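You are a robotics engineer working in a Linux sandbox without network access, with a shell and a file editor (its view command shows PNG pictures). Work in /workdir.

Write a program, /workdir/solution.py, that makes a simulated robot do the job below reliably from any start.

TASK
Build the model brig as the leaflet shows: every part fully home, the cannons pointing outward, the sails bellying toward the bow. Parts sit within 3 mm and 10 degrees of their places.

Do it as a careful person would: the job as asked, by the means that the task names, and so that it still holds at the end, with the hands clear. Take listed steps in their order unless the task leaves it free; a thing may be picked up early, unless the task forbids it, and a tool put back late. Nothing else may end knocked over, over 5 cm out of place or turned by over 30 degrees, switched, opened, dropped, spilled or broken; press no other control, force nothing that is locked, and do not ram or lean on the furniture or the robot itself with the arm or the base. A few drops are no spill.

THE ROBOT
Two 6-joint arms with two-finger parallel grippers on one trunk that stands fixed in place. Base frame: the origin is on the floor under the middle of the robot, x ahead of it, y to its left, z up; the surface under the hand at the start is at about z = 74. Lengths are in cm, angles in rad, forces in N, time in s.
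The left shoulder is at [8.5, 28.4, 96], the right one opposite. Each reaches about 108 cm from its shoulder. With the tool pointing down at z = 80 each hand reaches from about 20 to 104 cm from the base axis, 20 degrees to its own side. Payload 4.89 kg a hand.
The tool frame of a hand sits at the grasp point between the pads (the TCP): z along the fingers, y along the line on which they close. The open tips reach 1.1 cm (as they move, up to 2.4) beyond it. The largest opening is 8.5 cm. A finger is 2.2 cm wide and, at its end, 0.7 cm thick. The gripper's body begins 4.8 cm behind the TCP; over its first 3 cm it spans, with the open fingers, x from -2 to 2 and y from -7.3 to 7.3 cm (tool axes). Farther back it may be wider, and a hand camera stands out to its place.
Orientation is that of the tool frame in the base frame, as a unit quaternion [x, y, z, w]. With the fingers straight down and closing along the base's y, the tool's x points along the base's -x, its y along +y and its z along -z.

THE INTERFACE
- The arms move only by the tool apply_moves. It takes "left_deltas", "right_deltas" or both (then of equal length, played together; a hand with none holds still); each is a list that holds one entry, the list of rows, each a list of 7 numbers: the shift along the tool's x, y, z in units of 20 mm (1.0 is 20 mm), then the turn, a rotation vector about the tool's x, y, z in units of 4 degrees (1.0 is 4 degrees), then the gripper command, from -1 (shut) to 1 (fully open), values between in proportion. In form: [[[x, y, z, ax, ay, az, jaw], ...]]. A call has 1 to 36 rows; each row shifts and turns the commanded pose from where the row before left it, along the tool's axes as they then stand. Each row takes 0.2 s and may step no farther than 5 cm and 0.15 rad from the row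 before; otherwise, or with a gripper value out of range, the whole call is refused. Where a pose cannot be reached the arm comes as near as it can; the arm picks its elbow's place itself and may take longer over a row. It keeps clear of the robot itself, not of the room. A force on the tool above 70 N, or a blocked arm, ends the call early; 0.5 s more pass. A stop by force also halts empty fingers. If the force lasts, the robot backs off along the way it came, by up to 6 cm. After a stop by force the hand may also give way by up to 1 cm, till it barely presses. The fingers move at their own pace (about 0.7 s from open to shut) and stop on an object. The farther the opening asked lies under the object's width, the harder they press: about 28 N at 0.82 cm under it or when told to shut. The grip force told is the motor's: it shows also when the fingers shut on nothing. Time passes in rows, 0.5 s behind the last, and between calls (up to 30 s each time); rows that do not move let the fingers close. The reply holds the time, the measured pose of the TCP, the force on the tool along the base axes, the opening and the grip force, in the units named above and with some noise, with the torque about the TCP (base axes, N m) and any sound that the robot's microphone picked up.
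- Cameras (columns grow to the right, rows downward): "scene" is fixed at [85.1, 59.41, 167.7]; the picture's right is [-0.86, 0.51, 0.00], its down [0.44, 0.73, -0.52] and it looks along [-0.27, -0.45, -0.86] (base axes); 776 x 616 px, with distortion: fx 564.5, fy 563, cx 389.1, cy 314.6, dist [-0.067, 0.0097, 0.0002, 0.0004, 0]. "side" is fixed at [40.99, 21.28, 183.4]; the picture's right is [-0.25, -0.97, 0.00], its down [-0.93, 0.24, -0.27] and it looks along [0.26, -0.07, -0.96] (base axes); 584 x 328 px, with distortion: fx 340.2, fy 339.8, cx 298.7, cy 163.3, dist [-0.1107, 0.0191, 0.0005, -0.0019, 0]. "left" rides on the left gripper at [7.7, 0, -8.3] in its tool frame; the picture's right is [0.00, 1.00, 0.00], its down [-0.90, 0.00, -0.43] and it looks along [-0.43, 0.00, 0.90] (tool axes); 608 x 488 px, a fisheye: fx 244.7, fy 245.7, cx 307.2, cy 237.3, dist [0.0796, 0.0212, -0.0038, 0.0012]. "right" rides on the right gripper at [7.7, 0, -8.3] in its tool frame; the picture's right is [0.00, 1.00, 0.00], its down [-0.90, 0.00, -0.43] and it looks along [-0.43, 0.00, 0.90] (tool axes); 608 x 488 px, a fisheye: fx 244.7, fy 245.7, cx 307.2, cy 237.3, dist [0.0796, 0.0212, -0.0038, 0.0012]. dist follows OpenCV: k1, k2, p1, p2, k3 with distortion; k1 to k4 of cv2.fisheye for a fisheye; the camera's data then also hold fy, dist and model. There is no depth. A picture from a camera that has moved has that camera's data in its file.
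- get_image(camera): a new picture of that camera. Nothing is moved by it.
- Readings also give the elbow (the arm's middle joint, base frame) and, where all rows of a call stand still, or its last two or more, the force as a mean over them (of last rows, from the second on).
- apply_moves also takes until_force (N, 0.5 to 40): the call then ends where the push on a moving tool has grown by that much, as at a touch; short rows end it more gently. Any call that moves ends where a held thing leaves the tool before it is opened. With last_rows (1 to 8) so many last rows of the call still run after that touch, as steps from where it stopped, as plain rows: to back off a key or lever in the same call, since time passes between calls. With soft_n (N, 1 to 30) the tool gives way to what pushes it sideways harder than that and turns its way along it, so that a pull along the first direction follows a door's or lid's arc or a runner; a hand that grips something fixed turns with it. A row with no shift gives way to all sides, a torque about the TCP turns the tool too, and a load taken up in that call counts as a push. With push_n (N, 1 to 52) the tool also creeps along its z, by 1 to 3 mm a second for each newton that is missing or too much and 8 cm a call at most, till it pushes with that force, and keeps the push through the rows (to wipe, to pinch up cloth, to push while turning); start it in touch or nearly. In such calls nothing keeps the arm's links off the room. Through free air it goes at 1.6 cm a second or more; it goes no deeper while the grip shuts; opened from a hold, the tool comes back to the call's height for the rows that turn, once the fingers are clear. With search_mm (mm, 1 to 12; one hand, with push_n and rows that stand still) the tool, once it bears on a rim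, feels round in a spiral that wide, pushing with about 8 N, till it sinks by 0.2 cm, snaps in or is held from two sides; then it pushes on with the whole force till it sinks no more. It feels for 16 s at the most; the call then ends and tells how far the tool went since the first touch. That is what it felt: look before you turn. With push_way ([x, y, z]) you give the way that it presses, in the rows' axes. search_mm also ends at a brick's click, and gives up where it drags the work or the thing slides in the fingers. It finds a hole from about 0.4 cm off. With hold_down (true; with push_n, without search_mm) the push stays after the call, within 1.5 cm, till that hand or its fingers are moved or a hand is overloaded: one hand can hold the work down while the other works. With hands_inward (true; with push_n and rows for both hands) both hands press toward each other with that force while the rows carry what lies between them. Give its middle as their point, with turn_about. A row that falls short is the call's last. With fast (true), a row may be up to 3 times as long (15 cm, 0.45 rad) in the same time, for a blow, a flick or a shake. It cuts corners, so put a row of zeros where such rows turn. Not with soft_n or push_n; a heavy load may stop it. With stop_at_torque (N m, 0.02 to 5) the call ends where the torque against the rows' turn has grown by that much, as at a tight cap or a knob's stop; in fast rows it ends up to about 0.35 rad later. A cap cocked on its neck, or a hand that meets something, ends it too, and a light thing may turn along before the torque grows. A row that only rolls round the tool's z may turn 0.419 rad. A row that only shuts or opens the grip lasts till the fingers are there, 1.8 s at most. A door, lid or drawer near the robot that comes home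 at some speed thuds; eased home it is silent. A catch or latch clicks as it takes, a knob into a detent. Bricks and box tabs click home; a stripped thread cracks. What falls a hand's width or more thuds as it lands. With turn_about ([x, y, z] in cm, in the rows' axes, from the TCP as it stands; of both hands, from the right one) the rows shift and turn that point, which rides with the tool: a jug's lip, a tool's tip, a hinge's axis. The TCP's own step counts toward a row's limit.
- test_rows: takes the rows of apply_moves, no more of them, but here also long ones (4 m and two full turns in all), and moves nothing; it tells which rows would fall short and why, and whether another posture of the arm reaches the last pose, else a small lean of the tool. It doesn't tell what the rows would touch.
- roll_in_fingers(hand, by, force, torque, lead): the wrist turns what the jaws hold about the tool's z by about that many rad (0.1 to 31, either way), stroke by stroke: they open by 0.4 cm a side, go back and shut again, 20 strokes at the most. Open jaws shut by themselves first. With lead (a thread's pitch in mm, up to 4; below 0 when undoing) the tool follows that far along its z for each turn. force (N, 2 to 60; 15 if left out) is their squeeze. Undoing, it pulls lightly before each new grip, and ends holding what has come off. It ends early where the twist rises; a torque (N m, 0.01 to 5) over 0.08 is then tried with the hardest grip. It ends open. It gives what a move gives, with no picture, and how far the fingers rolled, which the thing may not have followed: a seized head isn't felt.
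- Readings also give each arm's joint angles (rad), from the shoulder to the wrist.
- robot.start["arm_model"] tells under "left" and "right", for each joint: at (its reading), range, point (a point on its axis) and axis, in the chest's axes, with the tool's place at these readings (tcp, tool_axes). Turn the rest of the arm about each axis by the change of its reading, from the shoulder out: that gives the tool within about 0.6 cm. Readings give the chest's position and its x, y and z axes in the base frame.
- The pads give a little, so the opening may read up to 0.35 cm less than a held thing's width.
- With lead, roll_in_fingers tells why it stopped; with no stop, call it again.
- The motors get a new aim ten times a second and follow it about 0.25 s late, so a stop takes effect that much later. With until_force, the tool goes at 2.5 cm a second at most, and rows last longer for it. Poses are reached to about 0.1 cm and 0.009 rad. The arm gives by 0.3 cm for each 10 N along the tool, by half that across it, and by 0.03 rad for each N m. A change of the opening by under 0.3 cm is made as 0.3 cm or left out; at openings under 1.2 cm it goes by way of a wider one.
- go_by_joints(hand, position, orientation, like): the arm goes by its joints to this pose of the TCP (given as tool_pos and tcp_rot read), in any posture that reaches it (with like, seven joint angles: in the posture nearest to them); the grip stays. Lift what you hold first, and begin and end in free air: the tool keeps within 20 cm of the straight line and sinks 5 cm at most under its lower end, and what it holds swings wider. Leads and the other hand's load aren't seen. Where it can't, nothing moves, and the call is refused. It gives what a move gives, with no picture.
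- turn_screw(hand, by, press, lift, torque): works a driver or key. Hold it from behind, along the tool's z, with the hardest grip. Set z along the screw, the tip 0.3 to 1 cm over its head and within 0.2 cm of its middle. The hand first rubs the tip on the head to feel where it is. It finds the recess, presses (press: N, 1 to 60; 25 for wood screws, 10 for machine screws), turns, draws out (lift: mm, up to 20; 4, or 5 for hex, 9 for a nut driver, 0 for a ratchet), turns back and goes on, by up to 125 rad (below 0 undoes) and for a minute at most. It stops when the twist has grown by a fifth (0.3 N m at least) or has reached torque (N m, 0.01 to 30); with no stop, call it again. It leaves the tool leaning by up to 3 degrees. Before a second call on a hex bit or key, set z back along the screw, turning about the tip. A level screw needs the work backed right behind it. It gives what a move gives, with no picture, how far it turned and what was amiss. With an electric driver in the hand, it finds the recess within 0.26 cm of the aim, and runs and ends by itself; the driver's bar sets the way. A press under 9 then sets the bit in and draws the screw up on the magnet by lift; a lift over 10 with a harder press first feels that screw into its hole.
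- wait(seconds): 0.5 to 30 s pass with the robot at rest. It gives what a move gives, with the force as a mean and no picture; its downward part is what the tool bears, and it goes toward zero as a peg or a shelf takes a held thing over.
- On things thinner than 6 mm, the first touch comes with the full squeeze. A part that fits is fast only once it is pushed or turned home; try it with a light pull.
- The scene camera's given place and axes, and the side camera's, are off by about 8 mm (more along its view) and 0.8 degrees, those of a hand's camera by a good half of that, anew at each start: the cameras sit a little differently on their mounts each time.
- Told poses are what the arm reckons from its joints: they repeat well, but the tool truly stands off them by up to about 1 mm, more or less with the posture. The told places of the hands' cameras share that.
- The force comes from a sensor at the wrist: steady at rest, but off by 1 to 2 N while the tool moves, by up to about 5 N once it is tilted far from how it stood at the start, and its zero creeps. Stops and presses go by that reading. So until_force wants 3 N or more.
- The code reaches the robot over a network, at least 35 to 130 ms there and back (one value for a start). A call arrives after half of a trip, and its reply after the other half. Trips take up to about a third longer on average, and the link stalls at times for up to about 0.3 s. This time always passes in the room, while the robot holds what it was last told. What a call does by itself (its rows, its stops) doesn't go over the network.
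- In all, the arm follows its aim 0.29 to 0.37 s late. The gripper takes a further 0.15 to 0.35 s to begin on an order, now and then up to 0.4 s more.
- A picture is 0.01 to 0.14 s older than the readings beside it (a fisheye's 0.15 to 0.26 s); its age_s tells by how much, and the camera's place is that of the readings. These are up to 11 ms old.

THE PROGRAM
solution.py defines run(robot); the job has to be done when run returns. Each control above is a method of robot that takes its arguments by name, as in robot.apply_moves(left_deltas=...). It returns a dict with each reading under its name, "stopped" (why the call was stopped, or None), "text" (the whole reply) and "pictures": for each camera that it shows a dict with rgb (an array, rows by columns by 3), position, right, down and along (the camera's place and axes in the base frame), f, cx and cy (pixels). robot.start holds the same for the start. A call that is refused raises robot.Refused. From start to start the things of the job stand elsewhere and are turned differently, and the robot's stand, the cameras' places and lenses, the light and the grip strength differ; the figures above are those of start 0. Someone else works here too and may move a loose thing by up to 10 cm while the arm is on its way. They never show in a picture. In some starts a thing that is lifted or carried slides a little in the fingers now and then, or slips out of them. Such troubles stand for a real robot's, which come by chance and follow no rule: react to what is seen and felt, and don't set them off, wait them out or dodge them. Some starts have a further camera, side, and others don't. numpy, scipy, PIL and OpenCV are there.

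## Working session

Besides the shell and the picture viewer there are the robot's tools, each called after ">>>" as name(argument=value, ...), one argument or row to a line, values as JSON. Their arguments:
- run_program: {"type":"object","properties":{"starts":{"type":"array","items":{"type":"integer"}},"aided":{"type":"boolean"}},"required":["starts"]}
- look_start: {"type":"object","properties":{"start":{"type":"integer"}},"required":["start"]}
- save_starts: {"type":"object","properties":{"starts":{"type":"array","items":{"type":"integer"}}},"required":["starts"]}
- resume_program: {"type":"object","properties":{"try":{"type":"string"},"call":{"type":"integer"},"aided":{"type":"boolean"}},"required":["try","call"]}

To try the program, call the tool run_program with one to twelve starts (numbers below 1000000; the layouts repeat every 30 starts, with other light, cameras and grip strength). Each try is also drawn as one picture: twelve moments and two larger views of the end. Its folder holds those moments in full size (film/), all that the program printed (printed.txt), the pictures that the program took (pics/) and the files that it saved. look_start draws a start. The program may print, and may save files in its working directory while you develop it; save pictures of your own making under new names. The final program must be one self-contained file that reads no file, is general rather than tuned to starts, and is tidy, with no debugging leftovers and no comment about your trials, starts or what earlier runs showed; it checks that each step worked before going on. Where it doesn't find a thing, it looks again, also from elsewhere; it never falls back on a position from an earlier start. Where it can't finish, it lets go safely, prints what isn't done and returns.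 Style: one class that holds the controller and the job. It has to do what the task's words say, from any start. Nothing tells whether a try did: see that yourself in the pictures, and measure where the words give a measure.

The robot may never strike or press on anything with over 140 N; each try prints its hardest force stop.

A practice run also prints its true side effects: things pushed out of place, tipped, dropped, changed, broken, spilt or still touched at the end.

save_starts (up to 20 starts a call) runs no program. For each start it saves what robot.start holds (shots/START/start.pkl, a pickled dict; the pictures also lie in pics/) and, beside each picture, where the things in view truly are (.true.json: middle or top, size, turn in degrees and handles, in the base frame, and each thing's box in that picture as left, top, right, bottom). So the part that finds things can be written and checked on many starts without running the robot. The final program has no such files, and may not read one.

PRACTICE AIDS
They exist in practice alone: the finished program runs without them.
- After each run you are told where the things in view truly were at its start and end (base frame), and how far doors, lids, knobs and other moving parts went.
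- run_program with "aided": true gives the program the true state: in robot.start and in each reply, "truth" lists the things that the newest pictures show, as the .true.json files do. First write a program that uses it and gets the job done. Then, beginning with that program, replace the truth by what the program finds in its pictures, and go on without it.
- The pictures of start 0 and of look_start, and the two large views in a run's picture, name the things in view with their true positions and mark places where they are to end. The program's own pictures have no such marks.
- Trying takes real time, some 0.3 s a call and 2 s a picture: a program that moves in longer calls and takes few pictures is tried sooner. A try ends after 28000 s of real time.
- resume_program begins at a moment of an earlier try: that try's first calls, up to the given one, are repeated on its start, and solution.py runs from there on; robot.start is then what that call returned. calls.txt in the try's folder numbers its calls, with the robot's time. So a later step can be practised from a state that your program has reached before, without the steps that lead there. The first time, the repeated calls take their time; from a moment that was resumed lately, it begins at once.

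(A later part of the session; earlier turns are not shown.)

```bash
cd /workdir && for i in $(seq 56); do pgrep -f t8.py >/dev/null || break; sleep 10; done; cat h1.txt h2.txt | grep -v "n 17 unsure . extra \[\] *$" | cut -c1-200; echo OLD; cat h1_old.txt h2_old.txt | grep -v "n 17 unsure . extra \[\] *$" | cut -c1-200; grep -c cpu h1.txt h2.txt h1_old.txt h2_old.txt
```

```text
012_start33 cpu 39.5 n 17 unsure 4 extra [('pennant', [61.0, -15.0, 75.0], 1.0, 10, 0.54)] 
      pennant tilt 0/76 ang 177 d [-0.01  0.66  0.44] sc 8 sh 0.46 sure False
012_start35 cpu 17.4 n 17 unsure 3 extra [('pennant', [50.0, -40.0, 75.0], 1.0, 9, 0.4)]
012_start42 cpu 17.5 n 17 unsure 5 extra [('cannon', [83.0, 36.0, 74.0], 0.95, 18, 0.48), ('pennant', [51.0, -32.0, 75.0], 1.0, 10, 0.48)] 
      MISSED cannon [83.9, 35.4, 75.4] 21
012_start45 cpu 25.7 n 17 unsure 3 extra [('pennant', [85.0, -39.0, 75.0], 1.0, 11, 0.53)]
012_start50 cpu 20.6 n 17 unsure 5 extra [('pennant', [53.0, -15.0, 75.0], 1.0, 7, 0.43)] 
      cannon tilt 0/8 ang 8 d [0.12 0.22 0.05] sc 14 sh 0.46 sure False
012_start56 cpu 17.7 n 17 unsure 5 extra [('pennant', [53.0, -41.0, 75.0], 1.0, 10, 0.41)]
014_start37 cpu 18.7 n 17 unsure 4 extra [('pennant', [51.0, -39.0, 75.0], 1.0, 8, 0.55)]
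018_start32 cpu 16.2 n 17 unsure 5 extra [('pennant', [61.0, -41.0, 75.0], 1.0, 10, 0.53)]
021_start62 cpu 16.2 n 17 unsure 6 extra [('pennant', [61.0, -41.0, 75.0], 1.0, 11, 0.38)]
021_start65 cpu 18.1 n 17 unsure 3 extra [('pennant', [50.0, -40.0, 75.0], 1.0, 12, 0.4)]
021_start87 cpu 18.0 n 17 unsure 1 extra [('pennant', [60.0, -17.0, 75.0], 1.0, 11, 0.49)]
021_start89 cpu 17.4 n 17 unsure 1 extra [('pennant', [61.0, -24.0, 75.0], 1.0, 11, 0.55)]
022_start66 cpu 17.2 n 17 unsure 2 extra [('pennant', [58.0, -43.0, 75.0], 1.0, 9, 0.52)]
022_start73 cpu 16.6 n 17 unsure 3 extra [('pennant', [56.0, -27.0, 75.0], 1.0, 10, 0.53)] 
      cannon tilt 0/11 ang 11 d [ 0.2  -0.12 -0.09] sc 18 sh 0.43 sure False
022_start84 cpu 18.0 n 17 unsure 2 extra [('pennant', [49.0, -38.0, 75.0], 1.0, 9, 0.5)]
023_start71 cpu 16.0 n 17 unsure 3 extra [('pennant', [55.0, -33.0, 75.0], 1.0, 9, 0.58)]
023_start78 cpu 16.5 n 17 unsure 3 extra [('pennant', [50.0, -35.0, 75.0], 1.0, 9, 0.46)]
023_start81 cpu 16.6 n 17 unsure 4 extra [('pennant', [45.0, -9.0, 75.0], 1.0, 12, 0.48)]
025_start98 cpu 16.8 n 17 unsure 3 extra [('pennant', [68.0, -30.0, 75.0], 1.0, 11, 0.52)]
026_start1002 cpu 16.6 n 17 unsure 4 extra [('cannon', [83.0, 36.0, 75.0], 0.94, 15, 0.51), ('pennant', [51.0, -32.0, 75.0], 1.0, 10, 0.46)] 
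      MISSED cannon [83.9, 35.4, 75.4] 21
027_start1004 cpu 26.2 n 17 unsure 3 extra [('pennant', [61.0, -21.0, 75.0], 1.0, 10, 0.6)]
028_start1006 cpu 16.1 n 17 unsure 2 extra [('pennant', [92.0, -20.0, 75.0], 1.0, 5, 0.54)]
028_start1008 cpu 15.9 n 17 unsure 2 extra [('pennant', [51.0, -35.0, 75.0], 1.0, 11, 0.52)]
028_start1010 cpu 24.6 n 17 unsure 5 extra [('pennant', [53.0, -15.0, 75.0], 1.0, 9, 0.47)]
028_start1012 cpu 29.0 n 17 unsure 3 extra [('pennant', [81.0, -33.0, 75.0], 1.0, 10, 0.54)]
028_start1014 cpu 16.8 n 17 unsure 3 extra [('pennant', [49.0, -38.0, 75.0], 1.0, 9, 0.44)] 
      wide sail tilt 2/0 ang 0 d [0.39 0.01 0.03] sc 113 sh 0.58 sure True
029_start1016 cpu 16.3 n 17 unsure 5 extra [('pennant', [53.0, -41.0, 75.0], 1.0, 10, 0.5)]
029_start1018 cpu 25.7 n 17 unsure 5 extra [('pennant', [63.0, -49.0, 75.0], 1.0, 5, 0.4)]
029_start1020 cpu 16.8 n 17 unsure 4 extra [('pennant', [54.0, -23.0, 75.0], 1.0, 13, 0.53)]
029_start1022 cpu 16.6 n 17 unsure 5 extra [('pennant', [61.0, -41.0, 75.0], 1.0, 11, 0.46)]
029_start1024 cpu 15.2 n 17 unsure 2 extra [('pennant', [53.0, -25.0, 75.0], 1.0, 10, 0.53)]
012_start34 cpu 23.5 n 17 unsure 2 extra [('pennant', [53.0, -25.0, 75.0], 1.0, 9, 0.49)]
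012_start36 cpu 16.2 n 17 unsure 2 extra [('pennant', [58.0, -44.0, 75.0], 1.0, 11, 0.55)]
012_start44 cpu 17.4 n 17 unsure 3 extra [('pennant', [61.0, -21.0, 75.0], 1.0, 10, 0.52)]
012_start47 cpu 16.8 n 17 unsure 4 extra [('pennant', [81.0, -18.0, 75.0], 1.0, 11, 0.63)]
012_start53 cpu 16.8 n 17 unsure 4 extra [('pennant', [64.0, -46.0, 75.0], 1.0, 10, 0.4)]
012_start58 cpu 15.9 n 17 unsure 5 extra [('pennant', [63.0, -49.0, 75.0], 1.0, 8, 0.57)]
018_start31 cpu 16.8 n 17 unsure 3 extra [('pennant', [57.0, -16.0, 75.0], 1.0, 9, 0.57)]
021_start60 cpu 16.0 n 17 unsure 4 extra [('pennant', [55.0, -23.0, 75.0], 1.0, 12, 0.53)]
021_start64 cpu 16.4 n 17 unsure 2 extra [('pennant', [53.0, -25.0, 75.0], 1.0, 10, 0.39)]
021_start68 cpu 22.1 n 17 unsure 2 extra [('pennant', [68.0, -30.0, 75.0], 1.0, 12, 0.44)]
021_start88 cpu 17.2 n 17 unsure 5 extra [('pennant', [63.0, -49.0, 75.0], 1.0, 5, 0.51)] 
      wide sail tilt 2/0 ang 0 d [ 0.36 -0.05  0.07] sc 104 sh 0.49 sure True
022_start63 cpu 23.6 n 17 unsure 4 extra [('pennant', [61.0, -15.0, 75.0], 1.0, 10, 0.65)]
022_start69 cpu 17.7 n 17 unsure 4 extra [('pennant', [61.0, -26.0, 75.0], 1.0, 11, 0.57)]
022_start83 cpu 20.3 n 17 unsure 4 extra [('pennant', [64.0, -46.0, 75.0], 1.0, 10, 0.57)]
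023_start70 cpu 16.1 n 17 unsure 6 extra [('pennant', [40.0, -15.0, 75.0], 1.0, 11, 0.49)]
023_start75 cpu 18.2 n 17 unsure 3 extra [('pennant', [85.0, -39.0, 75.0], 1.0, 11, 0.56)]
023_start79 cpu 16.2 n 17 unsure 4 extra [('pennant', [48.0, -16.0, 75.0], 1.0, 11, 0.35)] 
      wide sail tilt 2/0 ang 1 d [ 0.72 -0.04  0.07] sc 90 sh 0.39 sure False 
      topmast tilt 0/0 ang 11 d [-0.09  0.04 -0.04] sc 32 sh 0.45 sure True
025_start92 cpu 15.4 n 17 unsure 4 extra [('pennant', [61.0, -41.0, 75.0], 1.0, 9, 0.49)]
026_start1001 cpu 15.4 n 17 unsure 5 extra [('pennant', [55.0, -33.0, 75.0], 1.0, 9, 0.49)]
027_start1003 cpu 15.2 n 17 unsure 3 extra [('pennant', [56.0, -27.0, 75.0], 1.0, 11, 0.53)] 
      wide sail tilt 2/0 ang 0 d [ 1.13 -0.12 -0.03] sc 102 sh 0.47 sure False
028_start1005 cpu 16.6 n 17 unsure 3 extra [('pennant', [85.0, -39.0, 75.0], 1.0, 11, 0.49)]
028_start1007 cpu 15.7 n 17 unsure 4 extra [('pennant', [81.0, -18.0, 75.0], 1.0, 10, 0.58)]
028_start1009 cpu 17.7 n 17 unsure 2 extra [('pennant', [48.0, -15.0, 75.0], 1.0, 12, 0.56)]
028_start1011 cpu 17.4 n 17 unsure 5 extra [('pennant', [45.0, -9.0, 75.0], 1.0, 12, 0.56)]
028_start1013 cpu 16.0 n 17 unsure 4 extra [('pennant', [64.0, -46.0, 75.0], 1.0, 10, 0.47)]
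029_start1015 cpu 15.1 n 17 unsure 0 extra [('pennant', [55.0, -39.0, 75.0], 1.0, 11, 0.43)]
029_start1017 cpu 15.9 n 17 unsure 1 extra [('pennant', [60.0, -17.0, 75.0], 1.0, 11, 0.58)]
029_start1019 cpu 17.5 n 17 unsure 1 extra [('pennant', [61.0, -24.0, 75.0], 1.0, 13, 0.52)]
029_start1021 cpu 22.4 n 17 unsure 3 extra [('pennant', [57.0, -16.0, 75.0], 1.0, 9, 0.51)]
029_start1023 cpu 19.1 n 17 unsure 4 extra [('pennant', [61.0, -15.0, 75.0], 1.0, 9, 0.62)]
OLD
012_start33 cpu 37.0 n 17 unsure 4 extra [('pennant', [61.0, -15.0, 75.0], 1.0, 10, 0.54)] 
      pennant tilt 0/76 ang 177 d [-0.01  0.66  0.44] sc 8 sh 0.46 sure False
012_start35 cpu 18.0 n 17 unsure 3 extra [('pennant', [50.0, -40.0, 75.0], 1.0, 9, 0.4)]
012_start42 cpu 17.2 n 17 unsure 5 extra [('cannon', [83.0, 36.0, 74.0], 0.95, 18, 0.48), ('pennant', [51.0, -32.0, 75.0], 1.0, 10, 0.48)] 
      MISSED cannon [83.9, 35.4, 75.4] 21
012_start45 cpu 25.6 n 17 unsure 3 extra [('pennant', [85.0, -39.0, 75.0], 1.0, 11, 0.53)]
012_start50 cpu 20.3 n 17 unsure 5 extra [('pennant', [53.0, -15.0, 75.0], 1.0, 7, 0.43)] 
      cannon tilt 0/9 ang 9 d [0.12 0.21 0.04] sc 14 sh 0.46 sure False
012_start56 cpu 17.4 n 17 unsure 5 extra [('pennant', [53.0, -41.0, 75.0], 1.0, 10, 0.41)]
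014_start37 cpu 18.2 n 17 unsure 4 extra [('pennant', [51.0, -39.0, 75.0], 1.0, 8, 0.55)]
018_start32 cpu 15.7 n 17 unsure 5 extra [('pennant', [61.0, -41.0, 75.0], 1.0, 10, 0.53)]
021_start62 cpu 15.9 n 17 unsure 6 extra [('pennant', [61.0, -41.0, 75.0], 1.0, 11, 0.38)]
021_start65 cpu 17.7 n 17 unsure 3 extra [('pennant', [50.0, -40.0, 75.0], 1.0, 12, 0.4)]
021_start87 cpu 17.1 n 17 unsure 1 extra [('pennant', [60.0, -17.0, 75.0], 1.0, 11, 0.49)]
021_start89 cpu 16.2 n 17 unsure 1 extra [('pennant', [61.0, -24.0, 75.0], 1.0, 11, 0.55)]
022_start66 cpu 16.1 n 17 unsure 2 extra [('pennant', [58.0, -43.0, 75.0], 1.0, 9, 0.52)]
022_start73 cpu 16.2 n 17 unsure 3 extra [('pennant', [56.0, -27.0, 75.0], 1.0, 10, 0.53)] 
      cannon tilt 0/11 ang 11 d [ 0.2  -0.12 -0.09] sc 18 sh 0.43 sure False
022_start84 cpu 19.3 n 17 unsure 2 extra [('pennant', [49.0, -38.0, 75.0], 1.0, 9, 0.5)]
023_start71 cpu 16.1 n 17 unsure 3 extra [('pennant', [55.0, -33.0, 75.0], 1.0, 9, 0.58)]
023_start78 cpu 16.8 n 17 unsure 3 extra [('pennant', [50.0, -35.0, 75.0], 1.0, 9, 0.46)]
023_start81 cpu 17.0 n 17 unsure 4 extra [('pennant', [45.0, -9.0, 75.0], 1.0, 12, 0.48)]
025_start98 cpu 18.2 n 17 unsure 3 extra [('pennant', [68.0, -30.0, 75.0], 1.0, 11, 0.52)]
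026_start1002 cpu 16.9 n 17 unsure 4 extra [('cannon', [83.0, 36.0, 75.0], 0.94, 15, 0.51), ('pennant', [51.0, -32.0, 75.0], 1.0, 10, 0.46)] 
      MISSED cannon [83.9, 35.4, 75.4] 21
027_start1004 cpu 26.6 n 17 unsure 3 extra [('pennant', [61.0, -21.0, 75.0], 1.0, 10, 0.6)]
028_start1006 cpu 15.9 n 17 unsure 2 extra [('pennant', [92.0, -20.0, 75.0], 1.0, 5, 0.54)]
028_start1008 cpu 16.3 n 17 unsure 2 extra [('pennant', [51.0, -35.0, 75.0], 1.0, 11, 0.52)]
028_start1010 cpu 24.9 n 17 unsure 5 extra [('pennant', [53.0, -15.0, 75.0], 1.0, 9, 0.47)]
028_start1012 cpu 28.0 n 17 unsure 3 extra [('pennant', [81.0, -33.0, 75.0], 1.0, 10, 0.54)]
028_start1014 cpu 16.1 n 17 unsure 3 extra [('pennant', [49.0, -38.0, 75.0], 1.0, 9, 0.44)]
029_start1016 cpu 16.3 n 17 unsure 5 extra [('pennant', [53.0, -41.0, 75.0], 1.0, 10, 0.5)]
029_start1018 cpu 26.0 n 17 unsure 5 extra [('pennant', [63.0, -49.0, 75.0], 1.0, 5, 0.4)]
029_start1020 cpu 16.0 n 17 unsure 4 extra [('pennant', [54.0, -23.0, 75.0], 1.0, 13, 0.53)]
029_start1022 cpu 15.6 n 17 unsure 5 extra [('pennant', [61.0, -41.0, 75.0], 1.0, 11, 0.46)]
029_start1024 cpu 15.9 n 17 unsure 2 extra [('pennant', [53.0, -25.0, 75.0], 1.0, 10, 0.53)]
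012_start34 cpu 22.4 n 17 unsure 2 extra [('pennant', [53.0, -25.0, 75.0], 1.0, 9, 0.49)]
012_start36 cpu 16.9 n 17 unsure 2 extra [('pennant', [58.0, -44.0, 75.0], 1.0, 11, 0.55)]
012_start44 cpu 17.6 n 17 unsure 3 extra [('pennant', [61.0, -21.0, 75.0], 1.0, 10, 0.52)]
012_start47 cpu 16.1 n 17 unsure 4 extra [('pennant', [81.0, -18.0, 75.0], 1.0, 11, 0.63)]
012_start53 cpu 16.7 n 17 unsure 4 extra [('pennant', [64.0, -46.0, 75.0], 1.0, 10, 0.4)]
012_start58 cpu 15.6 n 17 unsure 5 extra [('pennant', [63.0, -49.0, 75.0], 1.0, 8, 0.57)]
018_start31 cpu 15.3 n 17 unsure 3 extra [('pennant', [57.0, -16.0, 75.0], 1.0, 9, 0.57)] 
      narrow sail tilt 2/1 ang 1 d [ 0.48 -0.01  0.01] sc 72 sh 0.56 sure True
021_start60 cpu 16.0 n 17 unsure 4 extra [('pennant', [55.0, -23.0, 75.0], 1.0, 12, 0.53)]
021_start64 cpu 16.0 n 17 unsure 2 extra [('pennant', [53.0, -25.0, 75.0], 1.0, 10, 0.39)]
021_start68 cpu 20.6 n 17 unsure 2 extra [('pennant', [68.0, -30.0, 75.0], 1.0, 12, 0.44)]
021_start88 cpu 16.3 n 17 unsure 5 extra [('pennant', [63.0, -49.0, 75.0], 1.0, 5, 0.51)]
022_start63 cpu 22.4 n 17 unsure 4 extra [('pennant', [61.0, -15.0, 75.0], 1.0, 10, 0.65)]
022_start69 cpu 15.9 n 17 unsure 4 extra [('pennant', [61.0, -26.0, 75.0], 1.0, 11, 0.57)]
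022_start83 cpu 18.3 n 17 unsure 4 extra [('pennant', [64.0, -46.0, 75.0], 1.0, 10, 0.57)]
023_start70 cpu 17.0 n 17 unsure 6 extra [('pennant', [40.0, -15.0, 75.0], 1.0, 11, 0.49)]
023_start75 cpu 18.5 n 17 unsure 3 extra [('pennant', [85.0, -39.0, 75.0], 1.0, 11, 0.56)]
023_start79 cpu 16.6 n 17 unsure 3 extra [('pennant', [48.0, -16.0, 75.0], 1.0, 11, 0.35)] 
      topmast tilt 0/0 ang 11 d [-0.09  0.04 -0.04] sc 32 sh 0.45 sure True
025_start92 cpu 15.7 n 17 unsure 4 extra [('pennant', [61.0, -41.0, 75.0], 1.0, 9, 0.49)]
026_start1001 cpu 16.8 n 17 unsure 5 extra [('pennant', [55.0, -33.0, 75.0], 1.0, 9, 0.49)]
027_start1003 cpu 16.6 n 17 unsure 2 extra [('pennant', [56.0, -27.0, 75.0], 1.0, 11, 0.53)]
028_start1005 cpu 17.2 n 17 unsure 3 extra [('pennant', [85.0, -39.0, 75.0], 1.0, 11, 0.49)]
028_start1007 cpu 16.0 n 17 unsure 4 extra [('pennant', [81.0, -18.0, 75.0], 1.0, 10, 0.58)]
028_start1009 cpu 17.9 n 17 unsure 2 extra [('pennant', [48.0, -15.0, 75.0], 1.0, 12, 0.56)]
028_start1011 cpu 17.0 n 17 unsure 5 extra [('pennant', [45.0, -9.0, 75.0], 1.0, 12, 0.56)]
028_start1013 cpu 15.7 n 17 unsure 4 extra [('pennant', [64.0, -46.0, 75.0], 1.0, 10, 0.47)]
029_start1015 cpu 16.8 n 17 unsure 0 extra [('pennant', [55.0, -39.0, 75.0], 1.0, 11, 0.43)]
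029_start1017 cpu 16.6 n 17 unsure 1 extra [('pennant', [60.0, -17.0, 75.0], 1.0, 11, 0.58)]
029_start1019 cpu 17.8 n 17 unsure 1 extra [('pennant', [61.0, -24.0, 75.0], 1.0, 13, 0.52)]
029_start1021 cpu 22.9 n 17 unsure 3 extra [('pennant', [57.0, -16.0, 75.0], 1.0, 9, 0.51)]
029_start1023 cpu 19.0 n 17 unsure 4 extra [('pennant', [61.0, -15.0, 75.0], 1.0, 9, 0.62)]
h1.txt:31
h2.txt:30
h1_old.txt:31
h2_old.txt:30
```

```bash
cd /workdir && cat src/c_kit.py && grep -n "stand" src/*.py | grep -v "^src/c_kit"
```

```text
# -------------------------------------------------------------------------------- the kit

TABLE_TOP, MAT_TOP, DECK_TOP = 74.0, 74.8, 82.1
MAT_HALF, TABLE_LIP, EDGE_BERTH = np.array([17.0, 44.0]), 2.2, 9.0

# The deck's pockets in the hull's frame (x to the bow): middle and size.
POCKETS = {'helm': [(-16.80, 0, 1.86, 2.06)], 'deck house': [(-11.70, 0, 4.65, 4.06)],
           'boat': [(1.33, 0, 3.64, 1.85)], 'mast': [(10.09, 0, 0.98, 0.98), (-6.72, 0, 0.98, 0.98)],
           'cannon': [(x, y, 1.64, 2.44) for x in (5.58, -2.91) for y in (2.9, -2.9)]}
GUNWALE = np.array([(-18.9, 3.3), (-14.6, 4.25), (-9.7, 4.85), (-4.9, 5.2), (0, 5.28), (4.9, 5.2),
                    (9.7, 4.72), (14.6, 3.5), (17.5, 1.95), (19.8, 0.3)])


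def hull_pieces():
    def ring(z, length=1.0, beam=1.0):
        return mirrored(np.c_[GUNWALE * (length, beam), np.full(len(GUNWALE), z)], Y)
    pieces = [(np.vstack([ring(0, 0.99, 0.97), ring(-0.1)]), 'tan'),
              (np.vstack([ring(-0.1, 1.005, 1.03), ring(-2.5, 0.98, 1.03), ring(-6, 0.8, 0.6)]), 'black'),
              (box(30.2, 9.2, -7.3, -6.1), 'black'), (box(2.4, 0.5, -5.5, -1.5, -19.2), 'black'),
              (lathe([(0, 0.85), (1.4, 0.8)], (14.4, 0, 0), sides=8), 'brown'),
              (lathe([(0, 0.36), (10.2, 0.25)], (16.3, 0, 0.8), unit(np.array([4, 0, 1])), 6), 'brown')]
    outer, inner = ring(0), ring(0, 0.975, 0.92)
    order = [*range(len(GUNWALE)), *range(2 * len(GUNWALE) - 1, len(GUNWALE) - 1, -1)]
    for pair in zip(order, np.roll(order, 1)):
        foot = np.vstack([outer[list(pair)], inner[list(pair)]])
        pieces.append((np.vstack([foot, foot + 0.7 * Z]), 'brown'))
    return pieces + [(box(sx, sy, -0.05, 0.004, x, y), 'brown') for row in POCKETS.values() for x, y, sx, sy in row]


def leaflet_pieces():
    return [(mirrored([(0, 21.2, 0), (14.8, 21.2, 26), (22, 21.2, 0)], Y), 'print')]


def cannon_pieces():
    barrel = lathe([(-1.35, 0.05), (-1.23, 0.3), (-0.94, 0.42), (2.6, 0.29)], (0, 0, 1.98), Y, 12)
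    wheels = [(lathe([(-0.84, 0.4), (0.84, 0.4)], (0, y, 0.9), X, 10), 'black') for y in (-0.7, 0.7)]
    return [(box(1.6, 2.4, 0, 1.6), 'red'), (barrel, 'brass')] + wheels


def boat_pieces():
    def oval(profile, length, beam):
        return lathe(profile, sides=24) * (length, beam, 1)
    return [(box(3.6, 1.8, 0, 1.15), 'brown'), (oval([(1.15, 0.55), (1.6, 0.98), (2.37, 1)], 2.96, 1.11), 'white'),
            (oval([(2.27, 1), (2.38, 1)], 2.68, 0.9), 'black')] + \
           [(box(0.5, 1.7, 2.3, 2.42, x), 'tan') for x in (-1.3, 0, 1.3)]


def house_pieces():
    roof = np.vstack([box(5.0, 4.2, 3.0, 3.24), box(4.72, 3.92, 3.4, 3.4)])
    return [(box(4.6, 4.0, 0, 3.0), 'white'), (roof, 'blue'), (box(1.78, 1.38, 3.4, 3.75), 'brown'),
            (box(4.64, 1.0, 0.78, 2.6), 'brown')] + \
           [(box(0.71, 4.04, 1.7, 2.48, x), 'black') for x in (-1.29, 0, 1.29)]


def helm_pieces():
    wheel = [(lathe([(-x, radius), (x, radius)], (0, 0, 2.6), X, sides), 'wheel')
             for x, radius, sides in ((0.13, 1.22, 16), (0.55, 0.13, 8))]
    posts = [(box(0.39, 1.05, 1.0, 3.07, x), 'brown') for x in (-0.705, 0.705)]
    return [(box(1.8, 2.0, 0, 1.0), 'brown')] + wheel + posts


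def mast_pieces():
    bands = [(lathe([(z - 0.09, 0.62), (z + 0.09, 0.62)], sides=12), 'black') for z in (3.9, 5.9, 7.7)]
    return [(peg(0.92, 2.2, 0, -0.2), 'black'), (lathe([(2.2, 0.93), (2.5, 0.93)]), 'black'),
            (lathe([(2.5, 0.61), (8.8, 0.58)], sides=12), 'tan'), (box(1.65, 1.65, 8.8, 9.05), 'white'),
            (peg(0.8, 9.05, 12.2, 0.2), 'white')] + bands


def topmast_pieces():
    return [(lathe([(0, 1.7), (0.4, 1.7)], sides=24), 'black'), (box(1.6, 1.6, 0.4, 1.6), 'white'),
            (box(1.57, 1.57, 1.6, 2.0), 'black'), (lathe([(2.0, 0.46), (6.27, 0.45)], sides=12), 'tan'),
            (box(1.35, 1.35, 6.27, 6.5), 'white'), (peg(0.6, 6.5, 9.5, 0.3), 'white')]


def sail_pieces(collar, span, drop):
    ahead = collar / 2 + 0.25
    yard = lathe([(-span, 0.2), (0, 0.31), (span, 0.2)], (ahead, 0, 0.88), Y, 10)
    u, v = np.meshgrid(np.linspace(-1, 1, 7), np.linspace(0, 1, 5))
    net = np.dstack([ahead + 0.11 + 1.33 * np.sin(2.2 * v) * (1 - 0.63 * u * u), span * u * (0.889 + 0.093 * v),
                     0.62 - drop * v * (1 - 0.132 * v * (1 - u * u))])
    cloths = [(net[i:i + 3, j:j + 2].reshape(-1, 3), 'cloth') for i in (0, 2) for j in range(6)]
    return [(box(collar, collar, 0, 1.66), 'brown'), (yard, 'brown')] + cloths


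def pennant_pieces():
    flag = np.vstack([box(0, 0.12, 2.66, 3.86, 0.15), box(0, 0.12, 3.18, 3.22, 3.27)])
    return [(box(1.4, 1.4, 0, 1.78), 'brown'), (lathe([(1.78, 0.14), (4.0, 0.14)], sides=8), 'tan'), (flag, 'red')]


def make_kind(name, pieces, symmetry, depth, faces, stand=None, eye_side=(0, 0, 0)):
    """A kind of part.

    symmetry: in how many ways it fits its seat; depth: how far it slides in; faces: where to grip
    it (closing axis, width, middle, half breadth, half height, reluctance); stand: the pieces of what
    it is kept on and how high it sits there; eye_side: from where its seat shows past it.
    """
    return Record(name=name, shape=make_shape(pieces, 0.3), depth=depth, faces=faces, eye_side=np.array(eye_side),
                  variants=[spin(Z, 360 / symmetry * i) for i in range(symmetry)],
                  stand=stand and Record(shape=make_shape(stand[0], 0.4), place=pose(-stand[1] * Z)),
                  grips=None, rests=None, alike=[], failed=[], last_seen=[])


def make_kinds():
    def square(width, z, half_height, reluctance):
        return [(axis, width, (0, 0, z), width / 2, half_height, reluctance) for axis in (X, Y)]

    def pole(width, z, half_height):
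        return [(unit(axis), width, (0, 0, z), 0.2, half_height, 1.5) for axis in (X, Y, X + Y, X - Y)]

    def sail(name, collar, span, drop):
        bore = collar - 0.84
        post = [(lathe([(0, 0.6), (5.22, 0.6)], sides=10), 'tan'), (box(bore, bore, 5.22, 7.03), 'tan')]
        return make_kind(name, sail_pieces(collar, span, drop), 1, 3.1,
                         [(Y, collar, (0, 0, 0.83), collar / 2, 0.83, 0),
                          (Z, 1.66, (0, 0, 0.83), collar / 2, collar / 2, 2.7)], (post, 5.22), -X)

    sails = [sail('wide sail', 1.64, 7.1, 4.56), sail('narrow sail', 1.44, 5.3, 4.21)]
    for kind in sails:
        kind.alike = sails
    kinds = [make_kind('cannon', cannon_pieces(), 1, 0.5,
                       [(X, 1.6, (0, 0, 0.8), 1.2, 0.8, 0), (Y, 4.1, (0, 0.7, 1.98), 0.25, 0.25, 2.7),
                        (Z, 2.37, (0, 0, 1.19), 0.9, 0.3, 2.7)]),
             make_kind('boat', boat_pieces(), 2, 0.5,
                       [(Y, 2.2, (0, 0, 1.9), 0.9, 0.45, 0), (X, 5.9, (0, 0, 1.95), 0.25, 0.4, 2.7),
                        (Z, 2.4, (0, 0, 1.2), 0.8, 1.5, 2.7)]),
             make_kind('deck house', house_pieces(), 2, 0.5,
                       [(Y, 4.2, (0, 0, 2.6), 1.5, 0.65, 0), (X, 5.0, (0, 0, 2.6), 1.5, 0.65, 0.4),
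                        (Z, 3.7, (0, 0, 1.85), 0.7, 0.9, 2.7)]),
             make_kind('helm', helm_pieces(), 2, 0.5,
                       [(X, 1.8, (0, 0, 2.0), 0.52, 1.05, 0), (Y, 2.9, (0, 0, 2.65), 0.2, 0.3, 2.7),
                        (Z, 4.0, (0, 0, 2.0), 0.3, 0.3, 2.7)]),
             make_kind('mast', mast_pieces(), 4, 2.1, square(0.8, 10.5, 1.45, 0) + pole(1.2, 6.0, 1.5),
                       ([(box(3, 3, 0, 2.2), 'tan')], 0)),
             make_kind('topmast', topmast_pieces(), 4, 1.4,
                       square(0.6, 7.85, 1.35, 0) + square(1.6, 1.2, 0.8, 1) + pole(0.92, 4.1, 1.2)),
             make_kind('pennant', pennant_pieces(), 1, 1.35, square(1.4, 0.9, 0.88, 0))]
    return {kind.name: kind for kind in kinds + sails}


def make_seats(kinds):
    """The leaflet's steps, each a list of seats: for which kind, where on the hull, and on top of which seats."""
    def on_deck(name):
        return [Record(kind=kinds[name], under=[], part=None,
                       offset=pose((x, y, -kinds[name].depth)) @ spin(Z, 180 * (y < 0)))
                for x, y, _, _ in POCKETS[name]]

    def above(name, height, *steps):
        return [Record(kind=kinds[name], under=under, part=None, offset=nudged(under[0].offset, height * Z))
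                for under in zip(*steps)]

    masts = on_deck('mast')
    wide_sails = above('wide sail', 9.08, masts)
    topmasts = above('topmast', 10.82, masts, wide_sails)
    narrow_sails = above('narrow sail', 6.5, topmasts)
    return [on_deck('cannon'), on_deck('boat'), on_deck('deck house'), on_deck('helm'), masts, wide_sails, topmasts,
            narrow_sails, above('pennant', 8.16, topmasts, narrow_sails)]


def pieces_on(seats):
    """The pieces of the parts that go into these seats, in the hull's frame."""
    return [(carry(seat.offset, corners), paint) for seat in seats for corners, paint in seat.kind.shape.pieces]


src/b_shape.py:87:    """Rows of point, normal and the area that it stands for."""
src/e_view.py:18:    """One picture of a hand's fisheye camera, with the solids known to stand before it."""
src/h_parts.py:116:    """The ways in which a part stays put: on its stand, or on a face of its outline."""
src/h_parts.py:129:                kind.rests.append(Record(kind=kind, shape=shape, centre=centre, stand=None,
src/h_parts.py:131:        if kind.stand:
src/h_parts.py:132:            both = shape.pieces + [(carry(kind.stand.place, c), paint) for c, paint in kind.stand.shape.pieces]
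src/h_parts.py:133:            kind.rests.append(Record(kind=kind, shape=make_shape(both, 0.3), centre=centre, stand=kind.stand,
src/h_parts.py:134:                                     place=pose(-centre * (1, 1, 0)) @ inverse(kind.stand.place)))
src/h_parts.py:142:    points, places = carry(places, rest.stand.place[None, :3, 3] if rest.stand else rest.shape.cloud), places.copy()
src/h_parts.py:185:    guess.on_edge = np.ptp(ground.height(carry(guess.place, 1.2 * rest.shape.corners))) > 0 and not rest.stand
src/h_parts.py:208:    """A guess fitted by its edges, and set level if it stands nearly so."""
src/h_parts.py:212:    upright = place[2, 2] > 0.993 and not rest.stand
src/h_parts.py:218:                   sure=not guess.on_edge and bool(upright or rest.stand), views=views)
src/h_parts.py:240:            if guess.rest.stand and (shift or kind is not guess.rest.kind)]
src/h_parts.py:267:    for on_stand in (True, False):
src/h_parts.py:269:        pool = [guess for kind in kinds for rest in rests_of(kind) if bool(rest.stand) == on_stand
src/h_parts.py:280:            if best.share > (0.35 if on_stand else 0.25) and best.score > (15 if on_stand else 3):
src/i_stray.py:71:    return not thing.rest.stand and thing.place[2, 3] > DECK_TOP - 1
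src/n_survey.py:31:        """Keeps the hands above whatever may stand about the hull unseen, and above a part of this kind on its deck."""
src/n_survey.py:92:            stand = thing.rest.stand
src/n_survey.py:93:            if stand and not any(shape is stand.shape and norm(place[:2, 3] - thing.place[:2, 3]) < 1.5
src/n_survey.py:95:                self.add(fixture(stand.shape, thing.place @ stand.place))
src/p_plan.py:28:        if thing.rest.stand or is_aloft(thing) or can_rise(0, min(self.clearance(thing, 0) - 0.15, 0.15)):
src/p_plan.py:109:                for rest in rests_of(thing.kind) if not rest.stand for yaw in range(0, 360, 45)]
src/p_plan.py:128:            if other is not thing and not other.rest.stand and norm(other.place[:3, 3] - thing.place[:3, 3]) < 10:
src/p_plan.py:169:        seats = seats[:1] if seats[0].kind.stand else seats
src/q_do.py:165:        """Lets the held part go, where it stands at this place, and draws the hand away."""
src/q_do.py:173:        """Lays the held part down at a place, or puts it back on its stand there, by touch."""
src/q_do.py:175:        depth = thing.kind.depth if thing.rest.stand and place is thing.place else 0
src/q_do.py:189:        plan = not thing.rest.stand and not is_aloft(thing) and self.plan_push(thing)
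```

```bash
cd /workdir && cat src/h_parts.py
```

```text
# -------------------------------------------------------------------------- finding parts

# A cell of a chart has for its backdrop 0 (not known) or the number of a paint; some paints come mixed with others.
BACKDROPS = {name: 0 if name == 'print' else i + 1 for i, name in enumerate(PAINTS)}
MIXED_WITH = {'table': {'mat': 1, 'shadow': 0.04}, 'tan': {'shadow': 0.02}, 'black': {'brass': 0.2}}
SHADES, CELL = 40, 0.2


@functools.cache
def evidence_table():
    """For each backdrop and colour, the log odds of each paint against that backdrop."""
    levels = np.float32((np.arange(SHADES) + 0.5) ** 2 * 280 / SHADES ** 2)
    colours, likely = tones(np.array(list(itertools.product(levels, repeat=3)))), {}
    for name, (spread, *shades) in PAINTS.items():
        spreads = np.array([0.15 + spread, spread, spread])
        apart = norm((colours[:, None] - tones(np.array(shades))) / spreads)
        likely[name] = ((1 + apart ** 2 / 6) ** -4.5).mean(1, keepdims=True) / spreads.prod()
    paints = np.hstack(list(likely.values()))
    stray, table = 0.1 * paints.mean(1, keepdims=True) + 0.01, [np.zeros_like(paints)]
    for name in PAINTS:
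        backdrop = likely[name] + sum(weight * likely[other] for other, weight in MIXED_WITH.get(name, {}).items())
        table.append(np.log((paints + 0.1 * backdrop + 0.5 * stray) / (backdrop + stray)))
    return np.float32(np.vstack(table))


def evidence_rows(backdrops, colours):
    shades = np.minimum(np.sqrt(colours / 280) * SHADES, SHADES - 1).astype(np.int32)
    return backdrops * SHADES ** 3 + shades @ (SHADES ** 2, SHADES, 1)


def clarity(shape, place, views, others):
    """How clearly a shape's edges show at a place, and its paints rather than the bench or the deck."""
    total, area = 0.0, 0.5
    at, ways = carry(place, shape.skin_at), shape.skin_way @ place[:3, :3].T
    for view in views:
        areas = shape.skin_area * np.maximum((unit(view.pose[:3, 3] - at) * ways).sum(1), 0)
        areas *= sees(view, at + 0.08 * ways, others + [(shape, place)])
        areas *= shape.skin_paint != list(PAINTS).index('cloth')
        colours = colours_at(view, at[None])[0]
        odds = [evidence_table()[evidence_rows(BACKDROPS[name], colours), shape.skin_paint]
                for name in ('table', 'tan')]
        total, area = total + areas @ np.minimum(*odds), area + areas.sum()
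    return total / area + 5 * (fit_edges(shape, place, views, springs([0.08] * 3, (1, 1, 2)), others)[1] - 0.25)


def make_chart(view, ground, others):
    """A picture laid on the mat's level; each cell holds its row of the evidence table and its backdrop's height."""
    eye = view.pose[:3, 3]
    low, high = np.maximum(ground.low - 16, eye[:2] - 42), np.minimum(ground.high + 16, eye[:2] + 42)
    grid = level_grid((low + high) / 2, np.maximum(high - low, 2), CELL, MAT_TOP)
    colours, seen = rectified(view, grid)
    seen = cv2.erode(np.uint8(seen), np.ones((3, 3)), borderValue=0)
    chart = Record(eye=np.float32(eye), grid=np.float32(grid), tops=np.float32(np.where(seen, 0, np.inf)),
                   rows=np.int32(evidence_rows(ground.shows(grid), colours)))
    for shape, place in others:
        cover(chart, shape, place)
    return chart


def cells_behind(chart, points):
    """The columns and the rows of the cells before which these points appear."""
    stretch = np.float32((chart.eye[2] - MAT_TOP) / CELL) / np.maximum(chart.eye[2] - points[..., 2], 1)
    below = (chart.eye - chart.grid[0, 0]) / np.float32(CELL) + np.float32(0.5)
    return [((points[..., i] - chart.eye[i]) * stretch + below[i]).astype(np.int32) for i in (0, 1)]


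def read_chart(chart, points):
    """The rows of the evidence table for what the chart shows at these points; 0 where they are hidden."""
    cells = np.ravel_multi_index(cells_behind(chart, points)[::-1], chart.rows.shape, mode='clip')
    return chart.rows.take(cells) * (points[..., 2] > chart.tops.take(cells))


def cover(chart, shape, place):
    """Draws a known thing into a chart, as the backdrop of what lies before it."""
    back = inverse(place)
    for hull, (corners, paint) in zip(shape.hulls, shape.pieces):
        contour = cv2.convexHull(np.stack(cells_behind(chart, carry(place, corners)), 1))
        mask = cv2.fillConvexPoly(np.zeros_like(chart.rows, np.uint8), contour, BACKDROPS[paint] + 1)
        cv2.polylines(mask, [contour], True, 1, 2)
        cells, planes = np.flatnonzero(mask), np.unique(hull.equations.round(4), axis=0)
        eye = planes @ np.r_[carry(back, chart.eye), 1]
        if len(cells) and eye.max() > 0:
            planes, eye = np.float32(planes[eye > 0] @ back), np.float32(eye[eye > 0, None])
            foot = np.minimum(planes[:, :3] @ chart.grid.reshape(-1, 3)[cells].T + planes[:, 3:], 0)
            tops = MAT_TOP + (chart.eye[2] - MAT_TOP) * (foot / (foot - eye)).min(0)
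            tops = np.maximum(tops, carry(place, corners)[:, 2].min() + 0.01)
            cells, tops = cells[tops > chart.tops.take(cells)], tops[tops > chart.tops.take(cells)]
            chart.tops.put(cells, tops)
            chart.rows.put(cells, chart.rows.take(cells) % SHADES ** 3 + np.int32(mask.take(cells) - 1) * SHADES ** 3)


def trust(charts, points, most):
    """How much each chart counts for each point: the nearest few that see it count."""
    weights = np.array([(read_chart(c, points) > 0) * (25 / np.maximum(norm(points - c.eye), 18)) ** 3 for c in charts])
    weights[weights < np.sort(weights, 0)[-min(most, len(charts))]] = 0
    return weights / (weights.sum(0) + 0.1)


def rate(rest, places, charts, trusts, count=300):
    """The evidence, in cm², that the charts give for a part resting so at each of these poses."""
    shape, places = rest.shape, np.float32(places)
    pick = slice(None, None, max(1, len(shape.skin_at) // count))
    points = carry(places, np.float32(shape.skin_at[pick]))
    total = np.zeros(len(places))
    for chart, weights in zip(charts, np.broadcast_to(trusts, (len(charts), len(places)))):
        i = np.flatnonzero(weights)
        if len(i):
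            eyes = ((chart.eye - places[i, :3, 3])[:, None] @ places[i, :3, :3])[:, 0]
            areas = shown_areas(shape, unit(eyes - np.float32(rest.centre)), pick)
            evidence = evidence_table()[read_chart(chart, points[i]), shape.skin_paint[pick]]
            total[i] += weights[i] * (areas * evidence).sum(1) * pick.step
    return total


def rests_of(kind):
    """The ways in which a part stays put: on its stand, or on a face of its outline."""
    if kind.rests is None:
        shape = kind.shape
        centre = np.average([hull.points.mean(0) for hull in shape.hulls], 0, [hull.volume for hull in shape.hulls])
        planes = ConvexHull(shape.corners).equations
        heights = -(planes[:, :3] @ centre + planes[:, 3])
        kind.rests, downs = [], []
        for i in np.argsort(heights):
            down = planes[i, :3]
            steady = heights[i] < heights[planes[:, :3] @ down > 0.99].min() + 1e-3
            inside = (planes[:, :3] @ (centre + (heights[i] - 1e-3) * down) + planes[:, 3]).max() < 0
            if steady and inside and heights[i] < 2 * heights.min() and not any(down @ other > 0.95 for other in downs):
                downs += [variant[:3, :3] @ down for variant in kind.variants]
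                kind.rests.append(Record(kind=kind, shape=shape, centre=centre, stand=None,
                                         place=pose(heights[i] * Z) @ swing(down, -Z) @ pose(-centre)))
        if kind.stand:
            both = shape.pieces + [(carry(kind.stand.place, c), paint) for c, paint in kind.stand.shape.pieces]
            kind.rests.append(Record(kind=kind, shape=make_shape(both, 0.3), centre=centre, stand=kind.stand,
                                     place=pose(-centre * (1, 1, 0)) @ inverse(kind.stand.place)))
        for rest in kind.rests:
            rest.wide = norm(carry(rest.place, rest.shape.corners)[:, :2]).max()
    return kind.rests


def dropped(rest, places, ground):
    """These poses, raised or sunk till the shape touches the ground."""
    points, places = carry(places, rest.stand.place[None, :3, 3] if rest.stand else rest.shape.cloud), places.copy()
    places[:, 2, 3] -= (points[..., 2] - ground.height(points)).min(1)
    return places


def guesses(rest, charts, ground):
    """Rough poses at which a part might rest so: the best for each neighbourhood and heading."""
    feet = level_grid((ground.low + ground.high) / 2, ground.high - ground.low, 0.6, 0).reshape(-1, 3)
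    feet[:, 2] = ground.height(feet)
    centres = np.float32(feet + carry(rest.place, rest.centre))
    trusts, odds = trust(charts, centres, 4), evidence_table()[:, np.unique(rest.shape.skin_paint)].max(1)
    likely = np.flatnonzero((trusts * [np.minimum(odds[read_chart(c, centres)], 2) for c in charts]).sum(0) > 0.9)
    full = 360 / len(rest.kind.variants) if abs(rest.place[2, 2]) > 0.9 else 360
    yaws = np.linspace(0, full, int(full * rest.wide / 50) + 4)[1:]
    turns, scores = np.array([spin(Z, yaw) @ rest.place for yaw in yaws]), np.zeros((len(feet), len(yaws)))
    for first in range(0, len(likely), 100):
        batch = likely[first:first + 100]
        places = np.repeat(turns[None], len(batch), 0)
        places[..., :3, 3] += feet[batch, None]
        scores[batch] = rate(rest, places.reshape(-1, 4, 4), charts, trusts[:, batch].repeat(len(yaws), 1),
                             90).reshape(len(batch), -1)
    kept, feet, scores = [], feet[likely], scores[likely]
    while len(kept) < 60 and scores.max(initial=0) > 2:
        i, j = np.unravel_index(scores.argmax(), scores.shape)
        kept.append(Record(rest=rest, place=pose(feet[i]) @ turns[j], score=scores[i, j], at=feet[i]))
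        alike = abs((yaws - yaws[j] + full / 2) % full - full / 2) < min(50, full / 3)
        scores[np.outer(norm(feet - feet[i]) < 1.5, alike)] = 0
    return kept


def shaken_about(place, rest, size, count, turning, noise):
    """A pose, and others that are shifted and turned about the outer axes by about so many cm."""
    shifts, turns = noise.normal(size=(2, count, 3)) * size * (np.arange(count) > 0)[:, None]
    about, places = carry(place, rest.centre), np.repeat(place[None], count, 0)
    turns = Rotation.from_rotvec(turns * turning / rest.wide).as_matrix()
    places[:, :3, :3] = turns @ place[:3, :3]
    places[:, :3, 3] = about + shifts + turns @ (place[:3, 3] - about)
    return places


def polish(guess, charts, trusts, ground):
    """Shakes a guess about, keeping what the charts like best and what lies lowest."""
    rest, noise = guess.rest, np.random.default_rng(0)
    guess.on_edge = np.ptp(ground.height(carry(guess.place, 1.2 * rest.shape.corners))) > 0 and not rest.stand
    for size in (0.4, 0.3, 0.2, 0.12) + (0.3, 0.2, 0.12) * bool(guess.on_edge):
        places = shaken_about(guess.place, rest, size, 50, (guess.on_edge, guess.on_edge, 1.3), noise)
        places = dropped(rest, places, ground)
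        scores = rate(rest, places, charts, trusts)
        best = (scores - 4 * (places[:, 2, :3] @ rest.centre + places[:, 2, 3])).argmax()
        guess.place, guess.score = places[best], scores[best]


def views_on(shape, place, views, others):
    """The nearest few views that show most of a shape."""
    points = carry(place, shape.cloud[::20])
    views = sorted(views, key=lambda view: norm(view.pose[:3, 3] - place[:3, 3]))
    return list(itertools.islice((view for view in views if sees(view, points, others).mean() > 0.5), 4))


def fit_part(thing, views, others):
    """Fits a loose part's edges to pictures. Gives its pose and the share of them that they bear out."""
    stiffness = springs((0.5, 0.5, 0.02), (0.1, 0.1, 8)) if thing.upright else springs((0.3, 0.3, 0.06), (3, 3, 6))
    return fit_edges(thing.rest.shape, thing.place, views, stiffness, others)


def make_part(guess, views, ground, others):
    """A guess fitted by its edges, and set level if it stands nearly so."""
    rest, place = guess.rest, guess.place
    if guess.on_edge:
        place = fit_edges(rest.shape, place, views, springs([0.3] * 3, [8] * 3), others, reaches=(6, 4, 3, 2))[0]
    upright = place[2, 2] > 0.993 and not rest.stand
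    if upright:
        place = nudged(place, turn=turn_of(swing(place[:3, 2], Z)), about=carry(place, rest.centre))
        levels = ground.height(carry(place, rest.shape.corners))
        place[2, 3] = levels[abs(levels - place[2, 3]).argmin()]
    thing = Record(kind=rest.kind, shape=rest.kind.shape, place=place, loose=True, upright=upright, rest=rest,
                   sure=not guess.on_edge and bool(upright or rest.stand), views=views)
    thing.place, thing.share = fit_part(thing, views, others)
    return thing


def foremost(rivals, each, share):
    """The guesses that come within this share of the best score, at most so many for each rest."""
    ranked = sorted(rivals, key=lambda guess: -guess.score)
    return ranked[:1] + [guess for i, guess in enumerate(ranked) if i and guess.score > share * ranked[0].score
                         and sum(other.rest is guess.rest for other in ranked[:i]) < each]


def lie_alike(one, other):
    """Whether two finds are of one kind and lie much the same way."""
    turn = min(angle_between(one.place @ variant, other.place) for variant in one.kind.variants)
    return one.kind is other.kind and turn < 20 and norm(one.place[:3, 3] - other.place[:3, 3]) < 2.5


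def look_alikes(guess):
    """What a sail on its post may be mistaken for: one of either size, with its middle or an end at the same spot."""
    return [Record(rest=rests_of(kind)[-1], place=guess.place @ pose(shift * Y), on_edge=False, upright=False)
            for kind in guess.rest.kind.alike for shift in (-1.8, 0, 1.8)
            if guess.rest.stand and (shift or kind is not guess.rest.kind)]


def best_of(rivals, views, charts, ground, others):
    """The part that best explains the spot on which these guesses compete."""
    trusts = trust(charts, np.float32([carry(rivals[0].place, rivals[0].rest.centre)]), 6)
    for guess in rivals:
        polish(guess, charts, trusts, ground)
    rivals = foremost(rivals, 2, 0.65)[:8]
    rivals += [other for guess in rivals[:3] for other in look_alikes(guess)]
    views = views_on(rivals[0].rest.shape, rivals[0].place, views, others)
    things = [make_part(guess, views, ground, others) for guess in rivals]
    for thing in things:
        thing.score = rate(thing.rest, thing.place[None], charts, trusts)[0]
        thing.merit = thing.score * (0.1 + thing.share)
    best = max(things, key=lambda thing: thing.merit)
    best.sure &= best.share > 0.38 and all(lie_alike(t, best) or 1.25 * t.merit < best.merit for t in things)
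    return best


def find_parts(wanted, views, ground, others):
    """Looks on some ground for parts of the wanted kinds, the clearest first; `others` are known to be there."""
    charts, found = [make_chart(view, ground, others) for view in views], []

    def lacking(kind):
        return sum(other is kind for other in wanted) > sum(thing.kind is kind for thing in found)

    for on_stand in (True, False):
        kinds = filter(lacking, {kind.name: kind for kind in wanted}.values())
        pool = [guess for kind in kinds for rest in rests_of(kind) if bool(rest.stand) == on_stand
                for guess in guesses(rest, charts, ground)]
        for _ in range(2 * len(wanted) + 8):
            pool = sorted((g for g in pool if g.score > 2 and lacking(g.rest.kind)), key=lambda g: -g.score)
            if not pool:
                break
            lead = pool[0]
            near = [norm(g.at - lead.at) < 2.5 for g in pool]
            rivals = foremost(itertools.compress(pool, near), 4, 0.55)[:16]
            best = best_of(rivals, views, charts, ground, others + [(t.rest.shape, t.place) for t in found])
            pool = [g for g, gone in zip(pool, near) if not gone]
            if best.share > (0.35 if on_stand else 0.25) and best.score > (15 if on_stand else 3):
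                found.append(best)
                for chart in charts:
                    cover(chart, best.rest.shape, best.place)
                for g in pool:
                    if norm(g.at - lead.at) < best.shape.radius + g.rest.shape.radius + 2:
                        trusts = trust(charts, np.float32([carry(g.place, g.rest.centre)]), 4)
                        g.score = rate(g.rest, g.place[None], charts, trusts, 90)[0]
    return found
```

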